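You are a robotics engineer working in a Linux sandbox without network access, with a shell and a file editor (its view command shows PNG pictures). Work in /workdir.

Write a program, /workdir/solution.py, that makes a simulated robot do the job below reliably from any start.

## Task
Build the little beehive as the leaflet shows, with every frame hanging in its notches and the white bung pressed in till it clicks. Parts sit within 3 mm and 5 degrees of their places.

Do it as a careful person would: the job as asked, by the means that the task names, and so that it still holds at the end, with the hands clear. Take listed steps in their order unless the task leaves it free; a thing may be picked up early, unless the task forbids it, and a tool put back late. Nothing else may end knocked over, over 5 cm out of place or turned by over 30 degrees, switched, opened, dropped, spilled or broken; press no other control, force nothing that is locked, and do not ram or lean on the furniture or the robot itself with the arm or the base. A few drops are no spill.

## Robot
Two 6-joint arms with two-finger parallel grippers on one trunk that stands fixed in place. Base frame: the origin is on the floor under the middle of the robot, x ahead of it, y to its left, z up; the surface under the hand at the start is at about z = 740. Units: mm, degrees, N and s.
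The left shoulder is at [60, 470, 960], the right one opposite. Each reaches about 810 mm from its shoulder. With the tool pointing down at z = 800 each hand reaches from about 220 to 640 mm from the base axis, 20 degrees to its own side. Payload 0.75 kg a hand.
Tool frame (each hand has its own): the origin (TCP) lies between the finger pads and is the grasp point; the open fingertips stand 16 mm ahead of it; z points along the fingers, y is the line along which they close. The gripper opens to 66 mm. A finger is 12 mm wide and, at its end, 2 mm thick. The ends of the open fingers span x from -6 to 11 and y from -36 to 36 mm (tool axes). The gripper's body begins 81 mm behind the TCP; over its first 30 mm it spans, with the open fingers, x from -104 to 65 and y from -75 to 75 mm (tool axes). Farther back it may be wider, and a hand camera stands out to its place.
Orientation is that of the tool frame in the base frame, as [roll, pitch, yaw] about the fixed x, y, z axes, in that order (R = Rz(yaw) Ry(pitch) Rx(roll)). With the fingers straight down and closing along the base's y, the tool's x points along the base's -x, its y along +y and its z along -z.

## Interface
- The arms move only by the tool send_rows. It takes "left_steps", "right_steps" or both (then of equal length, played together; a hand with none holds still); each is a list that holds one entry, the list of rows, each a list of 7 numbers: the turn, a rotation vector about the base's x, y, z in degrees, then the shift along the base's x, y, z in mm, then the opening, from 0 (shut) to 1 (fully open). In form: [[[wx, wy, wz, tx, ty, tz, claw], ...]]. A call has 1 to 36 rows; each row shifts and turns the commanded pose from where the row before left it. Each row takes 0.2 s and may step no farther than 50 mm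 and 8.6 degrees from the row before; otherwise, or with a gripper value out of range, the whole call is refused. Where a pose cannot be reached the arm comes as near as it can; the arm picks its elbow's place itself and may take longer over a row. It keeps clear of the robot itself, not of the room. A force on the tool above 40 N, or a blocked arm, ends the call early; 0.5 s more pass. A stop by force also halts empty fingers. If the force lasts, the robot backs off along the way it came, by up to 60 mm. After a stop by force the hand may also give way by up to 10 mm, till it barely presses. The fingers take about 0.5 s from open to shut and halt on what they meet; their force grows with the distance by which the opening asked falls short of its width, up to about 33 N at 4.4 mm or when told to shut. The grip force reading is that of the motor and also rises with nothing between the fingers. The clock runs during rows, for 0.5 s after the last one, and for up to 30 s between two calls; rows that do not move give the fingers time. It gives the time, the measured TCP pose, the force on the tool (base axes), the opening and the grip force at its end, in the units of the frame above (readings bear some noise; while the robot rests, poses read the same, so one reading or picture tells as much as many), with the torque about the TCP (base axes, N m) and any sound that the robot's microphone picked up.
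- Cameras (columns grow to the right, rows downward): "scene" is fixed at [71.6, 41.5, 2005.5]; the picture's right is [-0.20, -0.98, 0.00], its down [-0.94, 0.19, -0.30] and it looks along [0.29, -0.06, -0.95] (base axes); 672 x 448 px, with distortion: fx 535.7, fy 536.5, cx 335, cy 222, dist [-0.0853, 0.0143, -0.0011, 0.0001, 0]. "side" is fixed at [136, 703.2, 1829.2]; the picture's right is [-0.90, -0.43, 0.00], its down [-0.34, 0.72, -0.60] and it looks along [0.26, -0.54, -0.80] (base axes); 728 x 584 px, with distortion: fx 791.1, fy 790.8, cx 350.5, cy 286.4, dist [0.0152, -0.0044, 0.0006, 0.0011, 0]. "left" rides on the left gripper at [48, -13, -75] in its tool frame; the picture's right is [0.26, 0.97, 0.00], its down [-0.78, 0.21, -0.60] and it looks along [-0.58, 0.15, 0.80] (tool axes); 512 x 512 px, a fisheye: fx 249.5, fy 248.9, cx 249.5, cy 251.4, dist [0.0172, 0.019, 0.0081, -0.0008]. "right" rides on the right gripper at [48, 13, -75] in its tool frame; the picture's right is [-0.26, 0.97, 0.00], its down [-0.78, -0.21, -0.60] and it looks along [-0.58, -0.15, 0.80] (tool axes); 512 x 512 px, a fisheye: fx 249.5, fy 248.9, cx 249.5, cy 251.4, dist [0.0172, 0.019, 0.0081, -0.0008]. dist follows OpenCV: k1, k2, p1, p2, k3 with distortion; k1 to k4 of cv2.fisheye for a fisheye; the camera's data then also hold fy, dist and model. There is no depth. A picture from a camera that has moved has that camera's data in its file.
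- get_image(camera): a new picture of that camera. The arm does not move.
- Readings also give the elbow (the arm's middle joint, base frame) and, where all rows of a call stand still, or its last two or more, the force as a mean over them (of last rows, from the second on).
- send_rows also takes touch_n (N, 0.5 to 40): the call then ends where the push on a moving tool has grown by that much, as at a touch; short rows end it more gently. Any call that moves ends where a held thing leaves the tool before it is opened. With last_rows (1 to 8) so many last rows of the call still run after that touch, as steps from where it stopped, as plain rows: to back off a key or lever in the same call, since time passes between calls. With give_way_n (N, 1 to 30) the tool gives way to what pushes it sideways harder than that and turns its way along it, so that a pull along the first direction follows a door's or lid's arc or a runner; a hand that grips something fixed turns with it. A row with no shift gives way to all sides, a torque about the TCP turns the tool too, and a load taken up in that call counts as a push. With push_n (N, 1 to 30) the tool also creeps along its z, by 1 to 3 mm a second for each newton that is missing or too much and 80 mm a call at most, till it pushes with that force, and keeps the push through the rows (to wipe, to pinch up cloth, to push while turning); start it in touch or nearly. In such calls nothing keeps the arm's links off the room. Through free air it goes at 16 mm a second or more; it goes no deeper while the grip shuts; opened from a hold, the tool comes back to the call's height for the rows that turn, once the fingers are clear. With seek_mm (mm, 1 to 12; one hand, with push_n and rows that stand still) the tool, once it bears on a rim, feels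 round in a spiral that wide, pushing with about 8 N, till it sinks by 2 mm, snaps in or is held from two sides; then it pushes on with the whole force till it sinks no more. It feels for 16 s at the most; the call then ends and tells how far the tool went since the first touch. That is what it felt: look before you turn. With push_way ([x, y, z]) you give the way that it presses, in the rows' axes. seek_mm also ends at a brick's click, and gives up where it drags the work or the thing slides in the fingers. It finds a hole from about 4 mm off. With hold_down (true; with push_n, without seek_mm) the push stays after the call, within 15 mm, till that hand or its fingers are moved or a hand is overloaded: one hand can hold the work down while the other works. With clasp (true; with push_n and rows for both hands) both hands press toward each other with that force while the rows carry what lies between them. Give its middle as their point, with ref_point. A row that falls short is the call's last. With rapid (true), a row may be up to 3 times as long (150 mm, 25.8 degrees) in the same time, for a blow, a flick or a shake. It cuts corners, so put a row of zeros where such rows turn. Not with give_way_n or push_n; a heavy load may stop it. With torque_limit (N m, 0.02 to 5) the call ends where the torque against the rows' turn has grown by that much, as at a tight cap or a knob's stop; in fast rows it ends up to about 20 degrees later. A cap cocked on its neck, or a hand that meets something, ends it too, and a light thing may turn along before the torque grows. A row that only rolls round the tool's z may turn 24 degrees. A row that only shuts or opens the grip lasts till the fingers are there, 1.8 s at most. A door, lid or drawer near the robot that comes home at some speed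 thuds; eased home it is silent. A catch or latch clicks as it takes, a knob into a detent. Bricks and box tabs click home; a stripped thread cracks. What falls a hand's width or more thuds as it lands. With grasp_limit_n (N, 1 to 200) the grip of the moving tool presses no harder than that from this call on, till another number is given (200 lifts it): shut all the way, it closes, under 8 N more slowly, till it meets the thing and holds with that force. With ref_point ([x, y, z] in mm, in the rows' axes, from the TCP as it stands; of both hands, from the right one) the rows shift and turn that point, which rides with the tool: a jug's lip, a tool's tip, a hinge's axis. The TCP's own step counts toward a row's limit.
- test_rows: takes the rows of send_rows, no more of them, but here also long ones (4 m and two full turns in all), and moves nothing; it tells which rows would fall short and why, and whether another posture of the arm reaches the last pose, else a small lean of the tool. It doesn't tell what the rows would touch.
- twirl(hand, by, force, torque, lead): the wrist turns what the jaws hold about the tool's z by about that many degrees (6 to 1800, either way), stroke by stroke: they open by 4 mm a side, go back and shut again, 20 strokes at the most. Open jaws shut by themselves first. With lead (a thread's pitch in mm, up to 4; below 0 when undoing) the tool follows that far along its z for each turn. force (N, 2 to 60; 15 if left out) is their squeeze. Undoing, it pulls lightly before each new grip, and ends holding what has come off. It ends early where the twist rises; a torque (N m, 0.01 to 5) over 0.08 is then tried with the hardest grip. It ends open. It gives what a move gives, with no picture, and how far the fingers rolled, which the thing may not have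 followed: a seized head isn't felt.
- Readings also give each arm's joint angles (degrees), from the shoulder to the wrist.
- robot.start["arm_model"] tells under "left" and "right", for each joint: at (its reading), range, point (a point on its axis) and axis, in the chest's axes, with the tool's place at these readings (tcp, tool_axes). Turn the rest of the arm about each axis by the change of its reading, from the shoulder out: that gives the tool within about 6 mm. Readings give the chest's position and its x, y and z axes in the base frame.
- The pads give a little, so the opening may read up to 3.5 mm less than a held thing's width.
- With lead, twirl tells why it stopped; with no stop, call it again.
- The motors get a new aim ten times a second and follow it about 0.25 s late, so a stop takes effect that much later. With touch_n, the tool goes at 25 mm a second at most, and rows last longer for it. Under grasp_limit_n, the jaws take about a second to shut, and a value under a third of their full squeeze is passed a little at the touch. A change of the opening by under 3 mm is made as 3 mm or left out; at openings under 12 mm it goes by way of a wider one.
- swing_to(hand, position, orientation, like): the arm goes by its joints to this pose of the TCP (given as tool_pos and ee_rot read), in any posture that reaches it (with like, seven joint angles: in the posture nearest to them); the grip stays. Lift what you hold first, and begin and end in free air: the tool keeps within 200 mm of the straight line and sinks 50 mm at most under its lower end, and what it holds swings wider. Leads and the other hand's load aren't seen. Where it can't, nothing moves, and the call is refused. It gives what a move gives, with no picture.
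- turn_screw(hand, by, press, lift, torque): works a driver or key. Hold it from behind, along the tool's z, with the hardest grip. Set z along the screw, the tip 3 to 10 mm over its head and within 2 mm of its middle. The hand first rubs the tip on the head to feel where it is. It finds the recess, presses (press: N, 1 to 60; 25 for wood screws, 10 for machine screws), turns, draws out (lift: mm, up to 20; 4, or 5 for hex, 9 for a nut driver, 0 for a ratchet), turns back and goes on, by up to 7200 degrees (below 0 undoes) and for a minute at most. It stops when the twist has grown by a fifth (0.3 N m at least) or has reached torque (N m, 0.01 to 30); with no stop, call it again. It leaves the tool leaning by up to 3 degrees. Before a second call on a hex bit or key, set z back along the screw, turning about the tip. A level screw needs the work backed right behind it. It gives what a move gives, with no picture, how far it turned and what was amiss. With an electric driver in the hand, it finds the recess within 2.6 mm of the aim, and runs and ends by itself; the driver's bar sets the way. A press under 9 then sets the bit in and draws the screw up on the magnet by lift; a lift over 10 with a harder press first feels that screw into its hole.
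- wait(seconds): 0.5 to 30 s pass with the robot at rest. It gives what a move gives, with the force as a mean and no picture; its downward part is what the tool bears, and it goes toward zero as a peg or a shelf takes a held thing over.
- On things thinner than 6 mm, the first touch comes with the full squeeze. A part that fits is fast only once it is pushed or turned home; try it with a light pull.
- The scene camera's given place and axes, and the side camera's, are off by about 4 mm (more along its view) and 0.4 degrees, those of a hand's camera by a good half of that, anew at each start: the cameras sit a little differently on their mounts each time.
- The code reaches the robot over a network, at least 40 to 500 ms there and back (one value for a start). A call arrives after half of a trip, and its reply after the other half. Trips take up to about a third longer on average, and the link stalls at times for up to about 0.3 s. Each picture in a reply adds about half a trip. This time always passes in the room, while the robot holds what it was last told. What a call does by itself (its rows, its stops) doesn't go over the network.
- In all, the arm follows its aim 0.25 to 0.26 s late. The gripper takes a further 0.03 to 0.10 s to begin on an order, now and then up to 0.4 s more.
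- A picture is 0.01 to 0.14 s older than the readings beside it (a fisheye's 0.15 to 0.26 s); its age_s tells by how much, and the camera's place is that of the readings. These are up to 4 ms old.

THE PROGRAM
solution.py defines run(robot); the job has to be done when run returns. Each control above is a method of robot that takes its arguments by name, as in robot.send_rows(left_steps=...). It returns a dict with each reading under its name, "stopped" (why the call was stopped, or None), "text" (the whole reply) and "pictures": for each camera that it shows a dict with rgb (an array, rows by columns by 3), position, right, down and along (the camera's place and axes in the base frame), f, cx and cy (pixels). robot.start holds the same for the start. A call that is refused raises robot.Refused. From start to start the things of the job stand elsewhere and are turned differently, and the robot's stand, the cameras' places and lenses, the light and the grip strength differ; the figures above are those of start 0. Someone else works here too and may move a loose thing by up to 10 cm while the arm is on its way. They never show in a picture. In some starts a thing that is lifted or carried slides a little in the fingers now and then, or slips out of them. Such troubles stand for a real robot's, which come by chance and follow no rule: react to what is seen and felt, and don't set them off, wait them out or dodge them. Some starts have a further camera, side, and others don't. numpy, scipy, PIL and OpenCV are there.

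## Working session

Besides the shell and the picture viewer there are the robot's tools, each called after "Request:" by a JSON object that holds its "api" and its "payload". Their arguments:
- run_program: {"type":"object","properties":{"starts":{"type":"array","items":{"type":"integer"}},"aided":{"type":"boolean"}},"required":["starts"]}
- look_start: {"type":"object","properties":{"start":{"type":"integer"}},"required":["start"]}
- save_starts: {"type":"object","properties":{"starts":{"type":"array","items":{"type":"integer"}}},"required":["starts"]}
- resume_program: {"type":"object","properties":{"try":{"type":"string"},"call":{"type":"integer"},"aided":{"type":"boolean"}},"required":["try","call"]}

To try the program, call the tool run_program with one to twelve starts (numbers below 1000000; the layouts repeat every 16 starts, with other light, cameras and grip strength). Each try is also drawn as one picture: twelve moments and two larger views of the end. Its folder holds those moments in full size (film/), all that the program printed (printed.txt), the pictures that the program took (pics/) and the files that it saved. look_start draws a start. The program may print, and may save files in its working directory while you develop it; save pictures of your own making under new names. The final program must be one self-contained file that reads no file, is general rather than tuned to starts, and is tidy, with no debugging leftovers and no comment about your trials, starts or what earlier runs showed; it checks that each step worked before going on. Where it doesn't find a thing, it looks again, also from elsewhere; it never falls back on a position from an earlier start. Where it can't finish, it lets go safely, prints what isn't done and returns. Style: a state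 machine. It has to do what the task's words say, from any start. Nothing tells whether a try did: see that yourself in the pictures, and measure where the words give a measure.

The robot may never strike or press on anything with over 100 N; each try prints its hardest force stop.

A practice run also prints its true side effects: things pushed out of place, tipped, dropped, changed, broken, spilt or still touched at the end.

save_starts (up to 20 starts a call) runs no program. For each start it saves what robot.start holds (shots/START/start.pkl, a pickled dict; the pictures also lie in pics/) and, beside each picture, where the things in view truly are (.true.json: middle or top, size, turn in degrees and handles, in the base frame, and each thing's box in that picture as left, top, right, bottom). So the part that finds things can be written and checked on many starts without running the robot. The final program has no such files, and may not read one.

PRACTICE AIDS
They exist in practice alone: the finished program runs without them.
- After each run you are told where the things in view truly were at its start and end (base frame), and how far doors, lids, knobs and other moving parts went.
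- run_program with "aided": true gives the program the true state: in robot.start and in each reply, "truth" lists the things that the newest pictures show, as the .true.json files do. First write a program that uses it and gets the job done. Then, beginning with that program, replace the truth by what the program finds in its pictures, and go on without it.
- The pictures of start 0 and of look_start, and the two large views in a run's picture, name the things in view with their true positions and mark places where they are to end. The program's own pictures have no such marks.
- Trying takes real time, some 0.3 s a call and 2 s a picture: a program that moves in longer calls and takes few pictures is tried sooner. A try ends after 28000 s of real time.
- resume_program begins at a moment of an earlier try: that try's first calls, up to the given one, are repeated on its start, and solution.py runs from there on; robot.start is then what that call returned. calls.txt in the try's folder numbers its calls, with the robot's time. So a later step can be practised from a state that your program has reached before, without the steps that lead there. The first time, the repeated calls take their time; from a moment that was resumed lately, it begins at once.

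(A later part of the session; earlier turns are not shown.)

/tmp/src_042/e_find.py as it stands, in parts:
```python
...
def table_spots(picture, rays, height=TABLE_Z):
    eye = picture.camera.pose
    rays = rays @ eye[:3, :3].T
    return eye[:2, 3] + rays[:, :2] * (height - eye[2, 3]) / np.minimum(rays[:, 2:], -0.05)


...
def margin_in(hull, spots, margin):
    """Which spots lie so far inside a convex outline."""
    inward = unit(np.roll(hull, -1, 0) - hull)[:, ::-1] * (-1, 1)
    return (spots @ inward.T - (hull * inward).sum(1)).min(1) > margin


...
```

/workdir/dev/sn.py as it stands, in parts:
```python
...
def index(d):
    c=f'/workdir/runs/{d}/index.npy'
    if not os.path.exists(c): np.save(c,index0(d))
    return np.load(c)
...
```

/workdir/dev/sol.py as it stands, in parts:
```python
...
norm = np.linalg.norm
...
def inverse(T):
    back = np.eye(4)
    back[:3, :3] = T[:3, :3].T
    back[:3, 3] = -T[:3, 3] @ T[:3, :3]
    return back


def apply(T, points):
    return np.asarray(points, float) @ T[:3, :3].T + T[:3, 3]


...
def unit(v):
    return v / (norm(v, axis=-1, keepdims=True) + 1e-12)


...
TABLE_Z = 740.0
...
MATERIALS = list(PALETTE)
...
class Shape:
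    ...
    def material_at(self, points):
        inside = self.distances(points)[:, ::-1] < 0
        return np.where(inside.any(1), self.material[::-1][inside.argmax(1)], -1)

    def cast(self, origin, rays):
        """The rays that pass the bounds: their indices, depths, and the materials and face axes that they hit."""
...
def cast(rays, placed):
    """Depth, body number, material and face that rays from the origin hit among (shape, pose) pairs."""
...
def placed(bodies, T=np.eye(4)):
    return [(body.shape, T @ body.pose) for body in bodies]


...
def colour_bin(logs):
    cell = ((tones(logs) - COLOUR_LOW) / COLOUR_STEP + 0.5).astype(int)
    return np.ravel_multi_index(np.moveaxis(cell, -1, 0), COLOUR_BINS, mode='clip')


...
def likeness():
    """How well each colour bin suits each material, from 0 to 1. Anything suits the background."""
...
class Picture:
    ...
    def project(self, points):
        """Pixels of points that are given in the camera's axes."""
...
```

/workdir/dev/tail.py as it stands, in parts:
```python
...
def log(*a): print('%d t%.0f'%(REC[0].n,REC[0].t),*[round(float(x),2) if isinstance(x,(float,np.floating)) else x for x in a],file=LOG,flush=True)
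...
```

```bash
cd /workdir; cut -c1-170 runs/043_start265/log.txt | sed -n '/== take/,$p' | head -50; for s in 267; do grep -E "== take|TROUBLE" runs/043_start$s/log.txt | grep -B1 TROUBLE | cut -c1-130; done; ls runs/043_start265/pics | grep png | tr '\n' ' '
```

```text
48 t121 == take side wall left grip [-10.1   0.0  87.7] tilt 30 lean 0 slide 0.0 cost 0.4
51 t133   look left.8 rac.8 sid.9 sid.9 end.7 ent.9 cra.7 fra.8 fra.7 fra.7 fra.6
60 t149   look left.7 rac.7 sid.8 sid.9 end.4 ent.9 cra.6 fra.6 fra.5
63 t151   look left.7 rac.7 sid.7 sid.8 end.4 ent.9 cra.6 fra.5 fra.6 fra.7
64 t154 == carry side wall 
65 t154   look left.8 rac.9 sid.9 sid.9 end.8 ent.8 cra.6 fra.8 fra.7 fra.6 fra.6
66 t157    >> {'stopped': 'stopped in row 12 (left hand): the held thing left the tool; the commanded pose is now the measured one', 'stopped in row 12 (left hand)': 'the
66 t157 TROUBLE the left arm stopped: stopped in row 12 (left hand): the held thing left the tool; the commanded pose is now the measured one
66 t157 == recover side wall 
71 t164 == follow_fall side wall 
71 t164 == check side wall 
74 t174   look left.5 lea.6 roo.7 rac.1 sid.0 sid.1 end.8 ent.9 cra.7 fra.8 fra.8 fra.7 fra.7 exc.9 cro.9 flo.6
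76 t183   look right.8 lea.8 rac.8 sid.1 sid.4 end.9 ent.7 cra.9 fra.9 fra.8 fra.9 fra.7 exc.9 flo.9
76 t183 == seek side wall 
78 t188   look left.5 lea.7 roo.6 rac.2 sid.0 sid.1 end.8 ent.9 cra.7 fra.7 fra.8 fra.8 fra.8 exc.8 cro.8 flo.6
78 t188   look left.6 lea.7 roo.7 rac.3 sid.4 sid.1 end.8 ent.9 cra.7 fra.7 fra.8 fra.8 fra.8 exc.8 cro.8 flo.6
81 t202   look scene.7 lea1.0 roo.7 rac.5 sid.3 sid.4 end.8 ent.7 cra.8 fra.7 fra.5 fra.7 fra.7 exc.9 cro.9 fee.5 flo.8 blo.8 gat.7 bun1.0
83 t208   look left.0 sid.0
83 t208   look left.0 sid.0
85 t212   look left.0 sid.0
85 t212   look left.0 sid.0
87 t220   look side.7 lea.6 roo.9 rac.5 sid.4 sid.3 end.6 ent.6 cra.9 fra.7 fra.7 fra.7 fra.5 exc.9 cro.8 fee.7 flo.8 blo.9 gat.9 bun.9
89 t227   look right.2 lea.5 sid.2 flo.5
89 t227   look right.3 lea.5 sid.2 flo.6
91 t230   look right.2 lea.5 sid.2 flo.6
91 t230   look right.2 lea.5 sid.2 flo.6
93 t237   look right.8 lea.3 roo.8 rac.7 end.8 cra.8 cro.9 fee.9 flo.7 blo.9 bun1.0
93 t237   look right.8 lea.3 roo.8 rac.7 sid.1 end.8 cra.8 cro.9 fee.9 flo.7 blo.9 bun1.0
95 t243   look right.0 lea.2 sid.0
95 t243   look right.0 lea.2 sid.0
97 t250   look left.8 lea.2 roo.7 sid.0 cro.9 flo.8
97 t250   look left.8 lea.2 roo.7 sid.0 cro.9 flo.8
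99 t256   look left.7 lea.5 rac.4 sid.4 end.7 ent.8 cra.6 fra1.0 fra.7 fra.8 fra.7 exc.8 flo.8 blo.8
99 t256   look left.7 lea.5 rac.4 sid.1 sid.3 end.7 ent.8 cra.6 fra1.0 fra.7 fra.8 fra.7 exc.8 flo.8 blo.8
101 t263   look left.0 lea.7 sid.0
101 t263   look left.0 lea.7 sid.0
103 t270   look left.6 lea.6 roo.7 rac.3 sid.2 end.8 cra.7 fra.8 exc.7 flo.7 gat.9
103 t270   look left.6 lea.6 roo.7 rac.3 sid.2 end.9 cra.6 fra.8 exc.7 flo.7 gat.9
105 t278   look right.8 lea.3 roo.8 cro.8
105 t278   look right.8 lea.3 roo.8 cro.8
107 t283   look right.8 lea.7 roo.7 cro1.0
107 t283   look right.8 lea.8 roo.7 cro1.0
109 t289   look right.8 roo.9 cro.8
109 t289   look right.8 roo.9 cro.8
111 t294   look right1.0 roo1.0 cro.9
111 t294   look right1.0 roo1.0 sid.8 cro1.0
113 t299   look right.0 sid.0
113 t299   look right.0 sid.0
113 t299 TROUBLE the side wall is nowhere to be seen
113 t299 == recover side wall 
185 t362 == take end wall left grip [-27.5   0.0  96.6] tilt 40 lean 0 slide 30.0 cost 0.6
197 t394 TROUBLE the left arm stopped: stopped in row 8 (left hand): the held thing left the tool; the commanded pose is now the m
--
468 t878 == take excluder left grip [ -0.0 -37.5   4.9] tilt 40 lean 0 slide 0.0 cost 0.3
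482 t908 TROUBLE the left arm stopped: stopped in row 7 (left hand): the held thing left the tool; the commanded pose is now the m
000_left.png 000_right.png 000_scene.png 000_side.png 003_scene.png 004_side.png 007_left.png 010_left.png 011_scene.png 014_right.png 017_right.png 018_scene.png 021_right.png 024_right.png 026_left.png 027_scene.png 032_left.png 042_left.png 047_left.png 050_left.png 052_left.png 055_left.png 061_left.png 062_scene.png 066_left.png 077_left.png 080_left.png 082_left.png 093_left.png 096_right.png 098_left.png 102_scene.png 104_left.png 106_left.png 109_side.png 112_right.png 114_right.png 116_right.png 119_right.png 121_left.png 124_left.png 126_left.png 129_left.png 131_right.png 133_right.png 136_right.png 138_right.png 140_right.png 149_right.png 154_scene.png 156_left.png 158_left.png 161_side.png 163_right.png 165_right.png 167_right.png 170_right.png 172_left.png 174_left.png 177_left.png 179_right.png 181_right.png 183_right.png 186_right.png 188_right.png 190_right.png 192_right.png 
```

View /workdir/runs/043_start265/film.png

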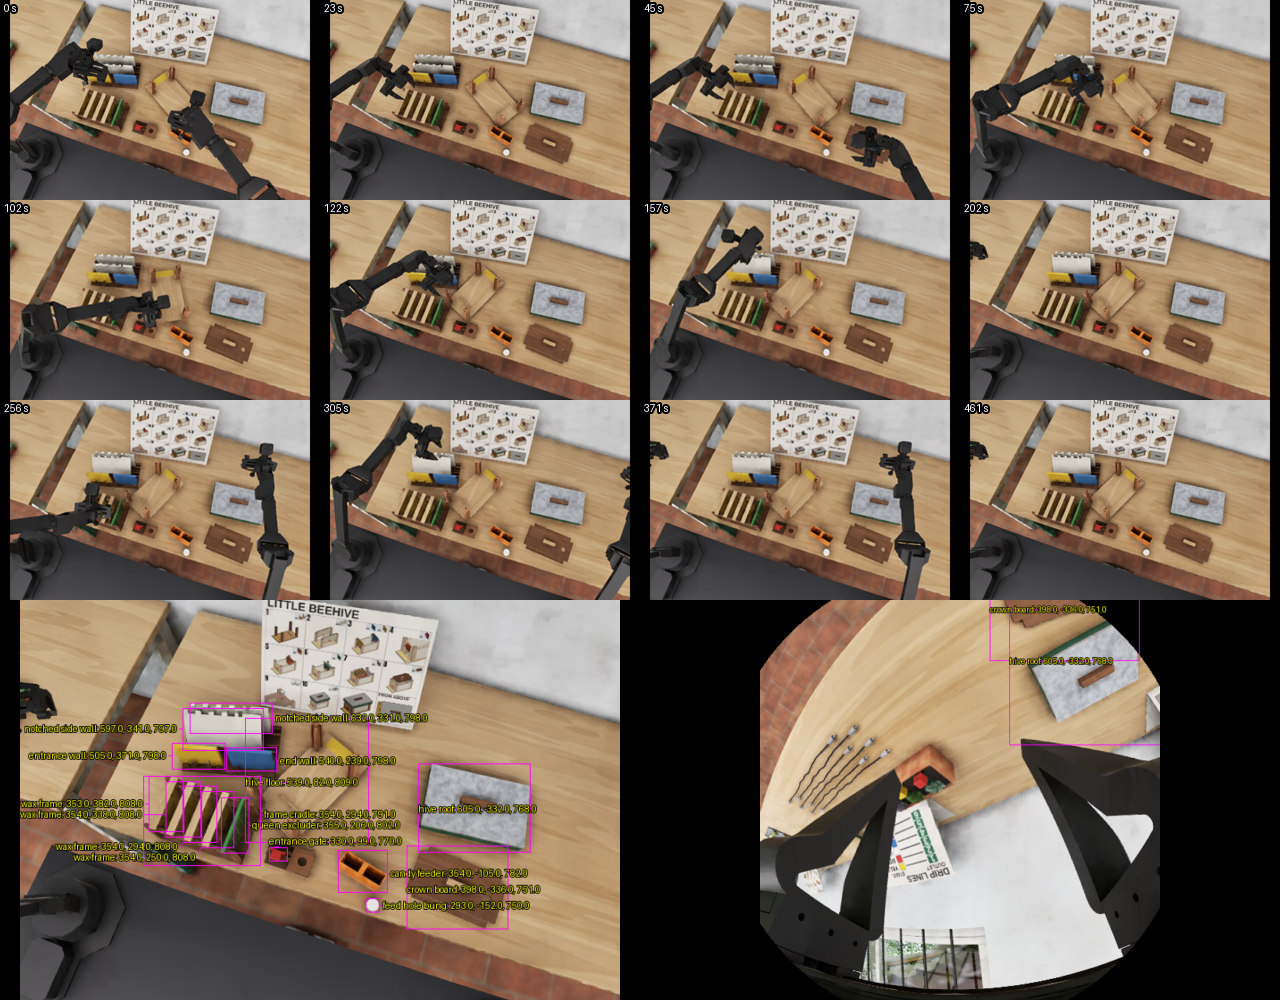

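```bash
cd /workdir; cat src/e_find.py; sed -n 1,94p src/d_sight.py
```

```text
# ---------------------------------------------------------------------------------------------------- finding things

WORK_AREA = np.array([(120, -700), (1000, 600)])
WHOLE_AREA = np.c_[WORK_AREA[[0, 1, 1, 0], 0], WORK_AREA[[0, 0, 1, 1], 1]]


class Template:
    """Points with their materials on a thing, and just outside its outline, as seen from each of many sides."""
    INSIDE, OUTSIDE, GRID = 140, 90, 80

    def __init__(self, parts, rng):
        corners = np.vstack([apply(T, shape.corners) for shape, T in parts])
        self.middle, self.radius = (corners.min(0) + corners.max(0)) / 2, norm(np.ptp(corners, axis=0)) / 2
        up, around = np.linspace(0.995, 0.35, 36), np.arange(36) * 2.4
        self.sides = np.c_[np.sqrt(1 - up * up) * np.cos(around), np.sqrt(1 - up * up) * np.sin(around), up]
        self.points, self.material = map(np.array, zip(*(self.view(parts, side, rng) for side in self.sides)))

    def view(self, parts, side, rng):
        eye, right = self.middle + 1000 * side, unit(np.cross(side, (0, 0, 1)))
        ticks, cell = np.linspace(-self.radius - 12, self.radius + 12, self.GRID, retstep=True)
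        rays = unit(ticks[:, None, None] * right + ticks[:, None] * np.cross(side, right) - 1000 * side).reshape(-1, 3)
        depth, body, material, _ = cast(rays, [(shape, pose(-eye) @ T) for shape, T in parts])
        gap, (row, column) = ndimage.distance_transform_edt(body.reshape(self.GRID, -1) < 0, cell, return_indices=True)
        chance = (body >= 0) * (np.bincount(material, body >= 0)[material] + 10) ** -0.85     # rare colours tell most
        chance[np.isin(material, [MATERIALS.index('lime'), MATERIALS.index('pine'), BACKGROUND])] /= 3.5
        chosen = np.r_[rng.choice(len(rays), self.INSIDE, p=chance / chance.sum()),
                       np.resize(rng.permutation(np.flatnonzero((gap > 4) & (gap < 13))), self.OUTSIDE)]
        source = (row * self.GRID + column).ravel()[chosen]
        return np.float32(eye + rays[chosen] * depth[source, None]), material[source]


def table_spots(picture, rays, height=TABLE_Z):
    eye = picture.camera.pose
    rays = rays @ eye[:3, :3].T
    return eye[:2, 3] + rays[:, :2] * (height - eye[2, 3]) / np.minimum(rays[:, 2:], -0.05)


def table_outline(picture):
    """The convex outline of the wood that a picture shows in front of the robot."""
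    wood = np.uint8(likeness()[MATERIALS.index('table'), colour_bin(picture.logs)] > 0.3)
    label = cv2.connectedComponents(cv2.morphologyEx(wood, cv2.MORPH_OPEN, np.ones((9, 9))))[1]
    row, column = np.nonzero(label)
    spots, label = table_spots(picture, picture.rays(np.c_[column, row])), label[row, column]
    near = np.isin(label, label[norm(spots - WORK_AREA.mean(0), axis=1) < 400])
    return cv2.convexHull(np.float32(spots[near & margin_in(WHOLE_AREA, spots, 0)]))[:, 0]


def margin_in(hull, spots, margin):
    """Which spots lie so far inside a convex outline."""
    inward = unit(np.roll(hull, -1, 0) - hull)[:, ::-1] * (-1, 1)
    return (spots @ inward.T - (hull * inward).sum(1)).min(1) > margin


class Finder:
    """Searches a whole picture for a thing that rests on the table, by its colours and outline."""

    def __init__(self, picture, table, rng):
        self.picture, self.table, self.rng = picture, table, rng
        self.bins = colour_bin(picture.logs)
        self.pixels = np.indices(self.bins.shape)[::-1, ::2, ::2].reshape(2, -1).T
        self.rays = picture.rays(self.pixels)
        self.open = picture.hidden == 0
        over_table = margin_in(table, table_spots(picture, self.rays), 0)
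        count = np.bincount(self.bins[::2, ::2].ravel(), over_table + 0.01, np.prod(COLOUR_BINS)).reshape(COLOUR_BINS)
        common = ndimage.gaussian_filter(count / count.sum(), (1, 1.8, 1.8)).ravel()
        telling = likeness() / likeness().sum(1, keepdims=True) / (common + 2e-5)
        bare = likeness()[MATERIALS.index('table')] ** 0.3
        self.odds = np.minimum(np.log(telling + 0.25 + (1 - bare) * likeness() ** 0.15), 2)
        self.odds[BACKGROUND] = 2 * bare - 1

    def leave_out(self, bodies):
        """Pixels that these bodies account for count neither for nor against another."""
        covered = np.zeros(self.bins.shape, np.uint8)
        column, row = self.pixels[cast(self.rays, placed(bodies, inverse(self.picture.camera.pose)))[1] >= 0].T
        covered[row, column] = 1
        self.open &= cv2.dilate(covered, np.ones((4, 4))) == 0

    def score(self, template, guesses):
        """How well the picture bears out guesses (x, y, yaw) of the template's middle."""
        eye = self.picture.camera.pose
        turns = Rotation.from_euler('z', guesses[:, 2:], degrees=True).as_matrix()
        offset = np.c_[guesses[:, :2], np.full(len(guesses), template.middle[2])] - eye[:3, 3]
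        side = (np.einsum('nij,ni->nj', turns, offset) @ template.sides.T).argmin(1)
        points = (template.points[side] - template.middle) @ (eye[:3, :3].T @ turns).transpose(0, 2, 1)
        pixels = np.rint(self.picture.project(points + (offset @ eye[:3, :3])[:, None])).astype(int)
        inside = np.clip(pixels, 0, self.picture.size - 1)
        row, column = inside[..., 1], inside[..., 0]
        bins, counts = self.bins[row, column], self.open[row, column] & (inside == pixels).all(2)
        own, table = self.odds[template.material[side], bins] * counts, self.odds[BACKGROUND, bins] * counts
        score = own[:, :template.INSIDE].mean(1) + (0.7 * table - 0.5 * np.maximum(own, 0))[:, template.INSIDE:].mean(1)
        return np.where(margin_in(self.table, guesses[:, :2], 14), score, -1)

    def guesses(self, template, count, spot, within, turn):
        """Places that put some point of the thing on a pixel of that point's colour."""
        spots = table_spots(self.picture, self.rays, template.middle[2])
        column, row = self.pixels.T
        usable = self.open[row, column] & margin_in(self.table, spots, -20)
        usable &= norm(spots - spot, axis=1) < within + template.radius
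        points, materials = template.points[:, :template.INSIDE], template.material[:, :template.INSIDE]
        kinds = np.setdiff1d(materials, BACKGROUND)
        found = [np.zeros((0, 3))]
        for material in kinds:
            chance = usable * np.maximum(self.odds[material, self.bins[row, column]], 0) ** 4
            if chance.any():
                rays = self.rng.choice(self.rays, count // len(kinds), p=chance / chance.sum())
                point = self.rng.choice(points[materials == material], len(rays))
                yaw = self.rng.uniform(-turn, turn, (len(rays), 1))
                lever = Rotation.from_euler('z', yaw, degrees=True).apply(template.middle - point)
                found.append(np.c_[table_spots(self.picture, rays, point[:, 2:]) + lever[:, :2], yaw])
        found = np.vstack(found)
        return found[margin_in(self.table, found[:, :2], 5) & (norm(found[:, :2] - spot, axis=1) < within)]

    def climb(self, template, guesses, count, steps):
        """Improves the best few of some guesses that differ from each other."""
        guesses = guesses[np.argsort(-self.score(template, guesses))]
        scale, peaks = np.array([1, 1, np.degrees(1 / template.radius)]), []
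        while len(guesses) and len(peaks) < count:
            best, off = guesses[:1], guesses - guesses[0]
            guesses = guesses[(norm(off[:, :2], axis=1) > 20) | (abs(wrap(off[:, 2])) > 40 * scale[2])]
            for step in steps:
                near = np.vstack([best, self.rng.choice(best, 60) + self.rng.normal(0, step, (60, 3)) * scale])
                best = near[np.argsort(-self.score(template, near))[:5]]
            peaks.append(best[0])
        return np.array(peaks)

    def find(self, parts, spot, within, turn):
        """Scores and shifts over the table that fit these (shape, pose) pairs to the picture."""
        template = Template(parts, self.rng)
        guesses = self.guesses(template, 5000, spot, within, turn)
        if not len(guesses):
            return []
        guesses = self.climb(template, self.climb(template, guesses, 25, (20, 12, 7)), 5, (10, 6, 4, 2.5, 1.5))
        scores = self.score(template, guesses)
        return [(score, at(x, y, 0, yaw) @ at(*-template.middle[:2]))
                for score, (x, y, yaw) in zip(scores, guesses) if score > max(0.3, scores.max() - 0.6)]


# ---------------------------------------------------------------------------------------------------- pictures

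COLOUR_LOW, COLOUR_STEP, COLOUR_BINS = np.array([3.1, -0.8, -1.2]), np.array([0.15, 0.03, 0.03]), (20, 70, 64)


def tones(logs):
    """Brightness, redness and blueness of logarithmic colours."""
    return logs @ np.array([[0, 1, 0], [1, -1, -1], [0, 0, 1]], np.float32)


def colour_bin(logs):
    cell = ((tones(logs) - COLOUR_LOW) / COLOUR_STEP + 0.5).astype(int)
    return np.ravel_multi_index(np.moveaxis(cell, -1, 0), COLOUR_BINS, mode='clip')


@functools.lru_cache(None)
def likeness():
    """How well each colour bin suits each material, from 0 to 1. Anything suits the background."""
    bins = np.indices(COLOUR_BINS).reshape(3, -1).T * COLOUR_STEP + COLOUR_LOW
    table = np.ones((BACKGROUND + 1, len(bins)), np.float32)
    for row, colours in zip(table, PALETTE.values()):
        shade, middle, lit = np.array(colours)
        stops = 0.4 * shade, shade, middle, lit, 1.3 * lit
        ramp = np.vstack([np.linspace(*ends, 7) for ends in zip(stops, stops[1:])])
        usual = np.r_[np.geomspace(0.02, 0.3, 7), np.ones(14), np.geomspace(0.3, 0.02, 7)]
        row[:] = np.max([weight * np.exp(-0.5 * (((bins - tone) / (0.16, 0.055, 0.055)) ** 2).sum(1))
                         for weight, tone in zip(usual, tones(np.log(ramp + 25)))], 0)
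    return table


@functools.lru_cache(None)
def rough_likeness():
    return likeness() ** np.float32([[0.2 / SHEEN.get(material, 1) ** 2] for material in (*MATERIALS, None)])


class Camera(Frame):
    """A camera's true place, the tint in which it shows the table, and its last tally of standing things."""
    tint, checked, shown, match = None, False, 0, 0


class Picture:
    """One picture with its lens, balanced on the table's colour, and with the robot's own dark shape masked."""

    def __init__(self, shot, camera):
        self.camera = camera
        self.focal = np.array([shot['f'], shot.get('fy', shot['f'])], float)
        self.centre = np.array([shot['cx'], shot['cy']], float)
        self.fisheye = shot.get('model') == 'fisheye'
        self.distortion = np.array(shot.get('dist', (0,) * 5), float)
        rgb = cv2.GaussianBlur(np.float32(shot['rgb']), (0, 0), 0.6)
        self.size = np.array(rgb.shape[1::-1])
        rgb *= self.balance(rgb)
        self.logs = np.log(rgb + 25)
        soft = cv2.GaussianBlur(rgb, (0, 0), 1.0)
        dark = np.uint8((soft.max(2) < 85) & (np.ptp(soft, axis=2) < 16))
        _, label, stats, _ = cv2.connectedComponentsWithStats(cv2.morphologyEx(dark, cv2.MORPH_OPEN, np.ones((3, 3))))
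        self.hidden = cv2.dilate(np.uint8((stats[:, cv2.CC_STAT_AREA] > 2000)[label] & (label > 0)), np.ones((9, 9)))

    @staticmethod
    def given_pose(shot):
        axes = np.c_[shot['right'], shot['down'], shot['along']]
        return pose(shot['position'], turn_of(axes))

    def balance(self, rgb):
        """Gains that give the commonest wood colour the table's value."""
        table = np.array(PALETTE['table'][1], np.float32)
        sample = tones(np.log(rgb[::4, ::4].reshape(-1, 3) + 1))
        sample = sample[sample[:, 0] > np.log(70)]
        if self.camera.tint is None:
            count, red, blue = np.histogram2d(*sample[:, 1:].T, bins=50, range=((0, 0.5), (-0.65, -0.15)))
            i, j = np.unravel_index(ndimage.gaussian_filter(count, 2, mode='constant').argmax(), count.shape)
            self.camera.tint = np.array([red[i], blue[j]]) + 0.005
        wood = sample[norm(sample[:, 1:] - self.camera.tint, axis=1) < 0.04, 0]
        level = np.median(wood) if len(wood) > 100 else np.log(table[1])
        return np.float32(table / np.exp(level + np.insert(self.camera.tint, 1, 0)))

    def project(self, points):
        """Pixels of points that are given in the camera's axes."""
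        k = self.distortion
        if self.fisheye:
            off = np.hypot(points[..., 0], points[..., 1]) + 1e-9
            angle = np.arctan2(off, points[..., 2])
            flat = points[..., :2] * (angle * np.polyval([*k[3::-1], 1], angle ** 2) / off)[..., None]
        else:
            x, y = np.moveaxis(np.clip(points[..., :2] / np.maximum(points[..., 2:], 1), -1.3, 1.3), -1, 0)
            r2 = x * x + y * y
            gain = 1 + r2 * (k[0] + r2 * (k[1] + r2 * k[4])) + 2 * (k[2] * y + k[3] * x)
            flat = np.stack([x * gain + k[3] * r2, y * gain + k[2] * r2], -1)
        return flat * self.focal + self.centre

    def hide(self, corners):
        hull = cv2.convexHull(np.int32(np.rint(self.project(corners))))
```

```bash
cd /workdir; cat src/h_plan.py; sed -n '/^class Frame/,$p' src/c_belief.py | head -75; grep -n "^def " src/a_base.py src/c_belief.py
```

```text
# ---------------------------------------------------------------------------------------------------- planning

HIVE_MIDDLE = at(x=-20)


def outline(shape, T):
    return cv2.convexHull(np.float32(apply(T, shape.corners)[:, :2]))[:, 0]


class TableMap:
    """How far each spot lies from some (shape, pose) pairs, and from just beyond the table's edge."""
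    CELL = 2.0

    def __init__(self, obstacles, table):
        free = np.zeros(np.int32(np.ptp(WORK_AREA, axis=0) / self.CELL)[::-1], np.uint8)
        cv2.fillConvexPoly(free, self.cells(table), 1)
        free = cv2.dilate(free, np.ones((11, 11)))
        for shape, T in obstacles:
            cv2.fillConvexPoly(free, self.cells(outline(shape, T)), 0)
        self.distance = (ndimage.distance_transform_edt(free) - ndimage.distance_transform_edt(1 - free)) * self.CELL

    def cells(self, spots):
        return np.int32(np.rint((np.clip(spots, WORK_AREA[0], WORK_AREA[1] - self.CELL) - WORK_AREA[0]) / self.CELL))

    def room(self, stands, half):
        """The clearance of a rectangle with these half sizes at each stand (x, y, yaw)."""
        grid = np.array(list(itertools.product(*(np.linspace(-h, h, int(h / 8) + 2) for h in half))))
        grid = grid[(abs(grid) == half).any(1) | (np.arange(len(grid)) % 3 == 0)]
        cos, sin = np.cos(np.radians(stands[:, 2])), np.sin(np.radians(stands[:, 2]))
        least = np.inf
        for x, y in grid:
            i, j = self.cells(stands[:, :2] + np.c_[cos * x - sin * y, sin * x + cos * y]).T
            least = np.minimum(least, self.distance[j, i])
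        return least


class HiveRoutes:
    """All stands (x, y, yaw) of the hive's middle on a grid, and the cost of sliding it between them."""
    AXES = (np.arange(310, 721, 10.0), np.arange(-330, 201, 10.0), np.arange(-180, 180, 7.5))
    HALF = (139, 74)
    SHIFT_COST = 1.5

    def __init__(self, table, start):
        axes = [axis + value - axis[abs(axis - value).argmin()] for axis, value in zip(self.AXES, start)]
        stands = np.stack(np.meshgrid(*axes, indexing='ij'), -1)
        room = table.room(stands.reshape(-1, 3), self.HALF).reshape(stands.shape[:3])
        free = room >= min(5, table.room(start[None], self.HALF)[0] - 1)
        self.stands, self.toll = stands[free], 1 + np.maximum(0, 16 - room[free]) ** 2 / 30
        self.here = norm(self.stands - start, axis=1).argmin()
        number = np.pad(np.where(free, np.cumsum(free).reshape(free.shape) - 1, -1), ((1, 1), (1, 1), (0, 0)),
                        constant_values=-1)
        joins = []
        for step in list(itertools.product((-1, 0, 1), repeat=3))[:13]:
            other = np.roll(number, step, (0, 1, 2))
            a, b = number[(number >= 0) & (other >= 0)], other[(number >= 0) & (other >= 0)]
            joins.append((norm(np.multiply(step, (0.04, 0.04, 0.1))) * (self.toll[a] + self.toll[b]) / 2, a, b))
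        cost, a, b = map(np.concatenate, zip(*joins))
        count = len(self.stands)
        self.graph = sparse.csr_matrix((np.r_[cost, cost], (np.r_[a, b], np.r_[b, a])), (count, count + 1))

    def cheapest(self, costs):
        """The least total of steps that have these costs by stand, and the route that leads to each step."""
        ahead, count, choices = 0, len(self.stands), []
        for number, cost in reversed(list(enumerate(costs))):
            staying = ahead + np.minimum(cost, OUT_OF_REACH) + 0.01
            graph = sparse.vstack([self.graph * (1 + 0.04 * number), sparse.csr_matrix(np.r_[staying, 0])])
            moving, toward = csgraph.dijkstra(graph, indices=count, return_predecessors=True)
            ahead = np.minimum(staying, moving[:count] + self.SHIFT_COST)
            choices.insert(0, (ahead < staying, toward))
        path, routes = [self.here], []
        for moves, toward in choices:
            path = path[-1:]
            while moves[path[0]] and toward[path[-1]] != count:
                path.append(toward[path[-1]])
            routes.append(np.c_[self.stands[path, :2], np.unwrap(self.stands[path, 2], period=360)])
        return ahead[self.here], routes

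    def plan(self, steps):
        """The cheapest routes, leaving out stands at which the hand would meet something."""
        costs = [step.cost(self.stands) for step in steps]
        for _ in range(12):
            total, routes = self.cheapest(costs)
            extras = [min(step.best(hive_at(route[-1]))[0], OUT_OF_REACH) - cost[self.near(route[-1]).argmin()]
                      for step, route, cost in zip(steps, routes, costs)]
            if max(extras) < 2:
                break
            for extra, route, cost in zip(extras, routes, costs):
                cost += (extra >= 2) * extra * (self.near(route[-1]) < 25)
        return total + sum(extra for extra in extras if extra >= 2), routes

    def near(self, stand):
        return np.hypot(norm(self.stands[:, :2] - stand[:2], axis=1), 2 * wrap(self.stands[:, 2] - stand[2]))


def stand_of(T):
    return np.r_[(T @ HIVE_MIDDLE)[:2, 3], yaw_of(T)]


def hive_at(stand):
    return at(*stand[:2], TABLE_Z, stand[2]) @ inverse(HIVE_MIDDLE)


OUT_OF_REACH = 50.0
Way = collections.namedtuple('Way', 'arm grip lean place slide cost')


class Reach:
    """What the best of some ways into a seat costs an arm, by the hive's distance and turn from its shoulder."""
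    DISTANCES, TURNS = np.arange(380, 860, 10), np.arange(-180, 181, 5)
    HIVES = np.array([hive_at((d, 0, t)) for d, t in itertools.product(DISTANCES, TURNS)])

    def __init__(self, arm, seat, ways):
        self.arm, self.ways = arm, ways
        above = seat.approach[0].height
        self.tools = np.array([[at(z=z) @ way.place @ way.grip.tool for z in (way.slide, above)] for way in ways])
        best = np.full(len(self.HIVES), OUT_OF_REACH)
        for way, tools in zip(ways, np.round(at(z=-SHOULDER[arm.side][2]) @ self.tools, 6) + 0):
            best = np.minimum(best, way.cost + self.efforts(tools.tobytes()))
        self.table = best.reshape(len(self.DISTANCES), -1)

    @staticmethod
    @functools.lru_cache(None)
    def efforts(tools):
        return np.float16(effort(joints_for(Reach.HIVES @ np.frombuffer(tools).reshape(2, 1, 4, 4))).max(0))

    def cost(self, stands, margin=6):
        x, y = (stands[:, :2] - self.arm.shoulder.pose[:2, 3]).T
        turn = wrap(stands[:, 2] - np.degrees(np.arctan2(y, x)))
        cells = [(np.hypot(x, y) + margin - self.DISTANCES[0]) / 10, (turn - self.TURNS[0]) / 5]
        return ndimage.map_coordinates(self.table, cells, order=1, cval=OUT_OF_REACH)

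    def priced(self, hive):
        costs = effort(self.arm.posture(hive @ self.tools)).max(1)
        return [(way.cost + cost, way) for way, cost in zip(self.ways, costs)]


class Step:
    """A part, its seat, and the ways in which the arms can take it there past some obstacles."""

    def __init__(self, arms, seat, part, obstacles, failures):
        self.seat, self.part, self.obstacles = seat, part, obstacles
        picks = [picks_of(arm, part, obstacles) for arm in arms]
        self.too_far = not any(grip in pick for pick in picks for grip, *_ in ways_into(seat))
        if self.too_far:        # it will be drawn nearer first
            nearest = min(arms, key=lambda arm: apart(arm.shoulder.pose, part.pose)[0])
            picks = [dict.fromkeys(grips_of(part.kind) if arm is nearest else [], (0, 0)) for arm in arms]
        ways = [[Way(arm, grip, pick[grip][1], place, slide, cost + pick[grip][0] + failures[arm, grip])
                 for grip, place, slide, cost in ways_into(seat) if grip in pick] for arm, pick in zip(arms, picks)]
        self.reaches = [Reach(arm, seat, own) for arm, own in zip(arms, ways) if own]

    def cost(self, stands):
        return np.min([reach.cost(stands) for reach in self.reaches], 0)

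    def best(self, hive):
        """The cheapest way that is free with the hive at this pose, and its cost."""
        built = [(shape, hive @ T) for shape, T in self.seat.hive]
        options = [option for reach in self.reaches for option in reach.priced(hive)]
        for cost, way in sorted(options, key=lambda option: option[0]):
            if (cost < np.inf and way.grip.room(hive @ at(z=way.slide) @ way.place, self.obstacles, 8) > 5
                    and (self.too_far or self.part.root.kind == 'floor' or way.grip.room(self.part.pose, built, 24) > 5
                         and way.grip.room(at(z=HOVER) @ self.part.pose, built, FULL_OPENING) > 5)):
                return cost, way
        return np.inf, None
class Frame:
    """A frame whose pose in its parent (or in the room) is known only so well."""

    def __init__(self, belief, parent, local, spread):
        self.belief, self.slot = belief, belief.add(self)
        self.put(parent, local, spread)

    @property
    def pose(self):
        return self.parent.pose @ self.local if self.parent else self.local

    def own_motion(self):
        return adjoint(self.pose)

    def motion(self):
        """How the frame moves with each of the filter's numbers."""
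        J = self.parent.motion() if self.parent else np.zeros((6, len(self.belief.covariance)))
        J[:, self.slot] += self.own_motion()
        return J

    def correct(self, change):
        self.local = self.local @ pose(change[:3], change[3:])

    def put(self, parent, local, spread):
        """Forgets where the frame was and places it anew."""
        self.parent, self.local = parent, local
        self.belief.covariance[self.slot] = self.belief.covariance[:, self.slot] = 0
        self.loosen(spread)

    def loosen(self, spread, axes=np.eye(4)):
        """Allows that the frame has moved by about so much, along and round axes that are given in its own."""
        modes = adjoint(axes) * spread
        self.belief.covariance[self.slot, self.slot] += modes @ modes.T

    def hand_to(self, parent):
        """Lets the frame ride with another parent from where it is now."""
        T, P = self.pose, self.belief.covariance
        rows = adjoint(inverse(T)) @ (self.motion() - (parent.motion() if parent else 0))
        P[self.slot] = rows @ P
        P[:, self.slot] = P @ rows.T
        self.parent, self.local = parent, inverse(parent.pose) @ T if parent else T

    def rides_on(self, frame):
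        return self is frame or self.parent is not None and self.parent.rides_on(frame)


class Joints(Frame):
    """The end of an arm; its six numbers are what the joints' readings are off by."""

    def __init__(self, belief, shoulder):
        self.reading, self.error = np.zeros(6), np.zeros(6)
        super().__init__(belief, shoulder, np.eye(4), (1, 1, 1, 3, 3, 4))

    def read(self, q):
        self.reading, self.local = q, links(q + self.error)[-1]

    def own_motion(self):
        chain = links(self.reading + self.error)
        return np.array([adjoint(self.parent.pose @ T)[:, 3:] @ axis for T, axis in zip(chain, JOINT_AXES)]).T

    def correct(self, change):
        self.error = self.error + change
        self.read(self.reading)


class Body(Frame):
    """A thing of the kit. Of its edge samples, the last picture should have shown so many, and this part did match."""

    def __init__(self, belief, kind, parent=None, local=None, spread=(0,) * 6):
        super().__init__(belief, parent, at(z=TABLE_Z) if local is None else local, spread)
        self.kind, self.shape = kind, shape_of(kind)
        self.found, self.shown, self.match = False, 0, 0

    @property
    def root(self):
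src/a_base.py:23:def pose(shift=(0, 0, 0), turn=(0, 0, 0)):
src/a_base.py:31:def at(x=0, y=0, z=0, yaw=0):
src/a_base.py:35:def turned(x=0, y=0, z=0):
src/a_base.py:39:def inverse(T):
src/a_base.py:46:def apply(T, points):
src/a_base.py:50:def turn_of(T):
src/a_base.py:54:def yaw_of(T):
src/a_base.py:58:def flat(T, height):
src/a_base.py:62:def wrap(angle):
src/a_base.py:66:def unit(v):
src/a_base.py:70:def between(A, B, part):
src/a_base.py:76:def apart(A, B):
src/a_base.py:82:def adjoint(T):
src/c_belief.py:14:def links(q):
src/c_belief.py:19:def joints_for(T):
src/c_belief.py:35:def strain(q):
src/c_belief.py:151:def shown(bodies):
src/c_belief.py:155:def agreement(bodies):
src/c_belief.py:160:def placed(bodies, T=np.eye(4)):
```

```bash
cd /workdir/dev; cp -r ../src /tmp/src_043; cat sn.py; sed -n 20,88p ../src/a_base.py; sed -n 1,45p ../src/c_belief.py; ls ../runs/043_start265 | grep -v "^m0" | tr '\n' ' '; df -h /workdir | tail -1; du -sh ../runs
```

```text
import sys,os,pickle,functools;sys.path[:0]=['/workdir','/workdir/dev'];os.makedirs('/tmp/rp',exist_ok=True);os.chdir('/tmp/rp')
import solution as S,rec,cv2,numpy as np
from solution import *
os.chdir('/workdir/dev');S.dev_match=S.dev_snap=lambda *a:0;S.dev_find=lambda r,x:x
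class Up(pickle.Unpickler):
    def persistent_load(s,p): return {'class':lambda n:getattr(S,n),'shape':S.shape_of,'seat':S.LEAFLET.__getitem__,'robot':lambda _:None}[p[0]](p[1])
def job(d,n,tag='m'): return Up(open(f'/workdir/runs/{d}/{tag}{n:04d}.pkl','rb')).load()
@functools.lru_cache(None)
def index(d):
    c=f'/workdir/runs/{d}/index.npy'
    if not os.path.exists(c): np.save(c,index0(d))
    return np.load(c)
def index0(d):
    f=open(f'/workdir/runs/{d}/rec.pkl','rb');o=[0]*int(open(f'/workdir/runs/{d}/log.txt').read(20).split()[0])
    while True:
        o.append(f.tell())
        try: pickle.load(f)
        except Exception: return o
def call(d,n): f=open(f'/workdir/runs/{d}/rec.pkl','rb');f.seek(index(d)[n]);return pickle.load(f)
def shot(d,n):
    J=job(d,n);_,kw,r=call(d,n);c=kw['camera'];P=Picture(r['pictures'][c],J.cameras[c])
    if hasattr(J,'mask_hands'): J.mask_hands(P)
    return J,P
def draw(J,P,box=None,w=700,kinds=None,h=None):
    E=Edges.of(P,J.besides());B=J.besides()
    if box is None:
        p=E.pixel[[B[i].kind in kinds for i in E.body]] if kinds else E.pixel;c=(p.min(0)+p.max(0))/2;r=np.ptp(p,axis=0).max()/2+12;box=(*(c-r),*(c+r))
    x0,y0,x1,y1=box;k=w/(x1-x0);im=np.uint8(np.clip(np.exp(P.logs)-25,0,255))[:,:,::-1].copy();im[cv2.morphologyEx(P.hidden,cv2.MORPH_GRADIENT,np.ones((2,2)))>0]=(120,120,0)
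    im=cv2.warpAffine(im,np.array([[k,0,-k*x0],[0,k,-k*y0]]),(w,h or int(round(k*(y1-y0)))),flags=cv2.INTER_CUBIC)
    for p,t in zip((E.pixel-(x0,y0))*k,E.along): cv2.line(im,np.int32((p-1.5*t)*16).tolist(),np.int32((p+1.5*t)*16).tolist(),(255,0,255) if k<2.5 else (255,255,0),1,cv2.LINE_AA,4)
    return im
def show(A,c=2):
    c=min(c,len(A));A=list(A)+[A[0]*0]*(-len(A)%c);cv2.imwrite('/workdir/dev/a.png',np.vstack([np.hstack(A[i:i+c]) for i in range(0,len(A),c)]))
def rep(J): return ' '.join(f'{b.kind[:3]}{b.match:.1f}/{b.shown:.0f}'.replace('0.','.') for b in J.besides() if b.shown)

# ---------------------------------------------------------------------------------------------------- geometry

def pose(shift=(0, 0, 0), turn=(0, 0, 0)):
    """The 4 x 4 pose with this position and this rotation vector."""
    T = np.eye(4)
    T[:3, :3] = cv2.Rodrigues(np.radians(np.array(turn, float)))[0]
    T[:3, 3] = shift
    return T


def at(x=0, y=0, z=0, yaw=0):
    return pose((x, y, z), (0, 0, yaw))


def turned(x=0, y=0, z=0):
    return pose(turn=(x, y, z))


def inverse(T):
    back = np.eye(4)
    back[:3, :3] = T[:3, :3].T
    back[:3, 3] = -T[:3, 3] @ T[:3, :3]
    return back


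def apply(T, points):
    return np.asarray(points, float) @ T[:3, :3].T + T[:3, 3]


def turn_of(T):
    return np.degrees(Rotation.from_matrix(T[:3, :3]).as_rotvec())


def yaw_of(T):
    return np.degrees(np.arctan2(T[1, 0], T[0, 0]))


def flat(T, height):
    return at(*T[:2, 3], height, yaw_of(T))


def wrap(angle):
    return (angle + 180) % 360 - 180


def unit(v):
    return v / (norm(v, axis=-1, keepdims=True) + 1e-12)


def between(A, B, part):
    """The pose that lies this part of the way from A to B."""
    step = inverse(A) @ B
    return A @ pose(part * step[:3, 3], part * turn_of(step))


def apart(A, B):
    """Distance and angle between two poses."""
    step = inverse(A) @ B
    return norm(step[:3, 3]), norm(turn_of(step))


def adjoint(T):
    """Takes a small shift and turn in the axes of T to the same motion in the outer axes."""
    x, y, z = np.radians(T[:3, 3])
    A = np.zeros((6, 6))
    A[:3, :3] = A[3:, 3:] = T[:3, :3]
    A[:3, 3:] = np.array([[0, -z, y], [z, 0, -x], [-y, x, 0]]) @ T[:3, :3]
    return A


# ---------------------------------------------------------------------------------------------------- kinematics

SHOULDER = {'left': (60, 470, 960), 'right': (60, -470, 960)}
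UPPER_ARM, FOREARM, HAND = np.hypot(60, 300), 300.0, 199.8
ELBOW_SET = np.degrees(np.arctan2(60, 300))
JOINT_OFFSETS = ((0, 0, 0), (0, 0, 0), (60, 0, 300), (0, 0, FOREARM), (0, 0, 0), (0, 0, HAND))
JOINT_AXES = np.eye(3)[[2, 1, 1, 2, 1, 2]]
CAMERA_MOUNT = {'left': at(47.8, -13.4, -75.5, -104.83) @ turned(x=36.63) @ turned(z=180),
                'right': at(48.1, 12.6, -75.05, -75.17) @ turned(x=36.63) @ turned(z=180)}


def links(q):
    """The poses of an arm's six links, seen from its shoulder; the last one is the tool's."""
    return list(itertools.accumulate(map(pose, JOINT_OFFSETS, JOINT_AXES * np.asarray(q)[:, None]), np.matmul))


def joints_for(T):
    """Joint angles for tool poses seen from the shoulder; the arm is straight where one is too far."""
    x, y, z = np.moveaxis(T[..., :3, 3] - HAND * T[..., :3, 2], -1, 0)
    cosine = (x * x + y * y + z * z - UPPER_ARM ** 2 - FOREARM ** 2) / (2 * UPPER_ARM * FOREARM)
    bend = np.arccos(np.clip(cosine, -1, 1))
    slope = np.arctan2(np.hypot(x, y), z) - np.arctan2(FOREARM * np.sin(bend), UPPER_ARM + FOREARM * np.cos(bend))
    waist = np.arctan2(y, x)
    c, s = np.cos(waist)[..., None], np.sin(waist)[..., None]
    outward, across, up = c * T[..., 0, :] + s * T[..., 1, :], c * T[..., 1, :] - s * T[..., 0, :], T[..., 2, :]
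    c, s = np.cos(slope + bend)[..., None], np.sin(slope + bend)[..., None]
    under, ahead = c * outward - s * up, s * outward + c * up
    q = (waist, slope, bend, np.arctan2(across[..., 2], under[..., 2]), np.arccos(np.clip(ahead[..., 2], -1, 1)),
         np.arctan2(ahead[..., 1], -ahead[..., 0]))
    return np.degrees(np.stack(q, -1)) + (0, -ELBOW_SET, ELBOW_SET, 0, 0, 0)


def strain(q):
    """How awkward postures are: 0 if easy, 1 at the edge of what the arm can be trusted with."""
    easy = np.array([(-100, -60, 60, -130, 35, -135), (100, 60, 135, 130, 108, 135)])
    edge = np.array([(-130, -85, 28, -166, 14, -166), (130, 68, 155, 166, 122, 166)])
    bent = np.maximum((q - easy[0]) / (edge[0] - easy[0]), (q - easy[1]) / (edge[1] - easy[1])).max(-1)
    waist, upper, lower = np.radians([q[..., 0], q[..., 1] + ELBOW_SET, q[..., 1] + q[..., 2]])
    wrist = UPPER_ARM * np.exp(1j * upper) + FOREARM * np.exp(1j * lower)
    off_trunk = np.hypot(np.maximum(wrist.imag * np.cos(waist) - 55, 0), np.maximum(wrist.real + 35, 0))
    return np.maximum(np.maximum(bent, (120 - off_trunk) / 35), 0)


calibrate0004.pkl calls.txt carry0064.pkl check0071.pkl choose0020.pkl choose0047.pkl film film.png finish0165.pkl follow_fall0071.pkl log.txt pics printed.txt rec.pkl recover0066.pkl recover0113.pkl recover0159.pkl seek0076.pkl seek0119.pkl slide_hive0021.pkl solution.py survey0000.pkl take0048.pkl /dev/vda        252G   34G   48G  42% /
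33G	../runs
```

```bash
cd /workdir/dev; rm -f ../runs/01*/ov*.jpg; cat >> ../src/e_find.py <<'E'


class FallFinder:
    """Searches several pictures at once for a part that has fallen, and may lie or lean in any way."""

    def __init__(self, shape, rng):
        areas = shape.half.prod(1, keepdims=True) / shape.half
        solid, axis = np.unravel_index(rng.choice(areas.size, 400, p=areas.ravel() / areas.sum()), areas.shape)
        normals = np.eye(3)[axis] * rng.choice((-1, 1), (400, 1))
        points = shape.middle[solid] + shape.half[solid] * np.where(normals, normals, rng.uniform(-1, 1, (400, 3)))
        outer = np.all([shape.material_at(points + step * normals) < 0 for step in range(1, 32, 2)], 0)
        self.middle, self.rng, self.views = shape.bounds.mean(0), rng, []
        self.points, self.normals, self.material = points[outer] - self.middle, normals[outer], shape.material[solid[outer]]

    def add(self, picture, known, table):
        """Notes how much each pixel speaks for each material, against what the known things would show there."""
        eye, bins = inverse(picture.camera.pose), colour_bin(picture.logs)[::2, ::2]
        rays = picture.rays(2 * np.indices(bins.shape)[::-1].reshape(2, -1).T)
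        depth, body, material, _ = cast(rays, placed(known, eye))
        material[(body < 0) & margin_in(table, table_spots(picture, rays), 0)] = MATERIALS.index('table')
        suits = likeness()[:, bins] ** 0.5 + 0.05
        expected = ndimage.maximum_filter(np.take_along_axis(suits, material.reshape(1, *bins.shape), 0), 1)
        odds = np.log(suits / expected) * (picture.hidden[::2, ::2] == 0)
        self.views.append((picture, eye, depth.reshape(bins.shape), np.pad(odds[:, 1:-1, 1:-1], ((0, 0), (1, 1), (1, 1)))))

    def score(self, spots, turns, count):
        matrices, total = turns.as_matrix().transpose(0, 2, 1), 0
        points, normals = self.points[:count] @ matrices + spots[:, None], self.normals[:count] @ matrices
        for picture, eye, depth, odds in self.views:
            seen = apply(eye, points)
            column, row = np.moveaxis(np.clip(picture.project(seen) + 1, 0, picture.size - 1).astype(int) // 2, -1, 0)
            facing = np.maximum(-(unit(seen) * (normals @ eye[:3, :3].T)).sum(2), 0)
            total += (odds[self.material[:count], row, column] * facing * (norm(seen, axis=2) < depth[row, column] + 4)).mean(1)
        return total / len(self.views)

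    def find(self, spot, within):
        """The likeliest poses whose middles lie within so far of a spot, with their scores."""
        rng, radius = self.rng, norm(self.points, axis=1).max()
        marks = np.r_[spot[:2], TABLE_Z] + np.c_[rng.normal(0, within / 2, (60000, 2)), rng.triangular(0, 0, 160, 60000)]
        which = rng.integers(len(self.points), size=len(marks))
        votes = 0
        for picture, eye, depth, odds in self.views:
            seen = apply(eye, marks)
            column, row = np.moveaxis(np.clip(picture.project(seen) + 1, 0, picture.size - 1).astype(int) // 2, -1, 0)
            votes += odds[self.material[which], row, column] * (norm(seen, axis=1) < depth[row, column] + 4)
        chosen = np.argsort(-votes)[(rng.random(8000) ** 2 * 600).astype(int)]
        squares = Rotation.create_group('O')[rng.integers(24, size=len(chosen))]
        turns = (Rotation.from_euler('z', rng.uniform(0, 360, (len(chosen), 1)), degrees=True)
                 * Rotation.from_rotvec(rng.normal(0, 0.35, (len(chosen), 3)) * (rng.random((len(chosen), 1)) < 0.6)) * squares)
        spots = marks[chosen] - turns.apply(self.points[which[chosen]])
        ...
E
cp /tmp/src_043/e_find.py ../src/e_find.py; python3 -c "import scipy,numpy;print(scipy.__version__,numpy.__version__)"
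```

```text
1.16.1 2.3.5
```

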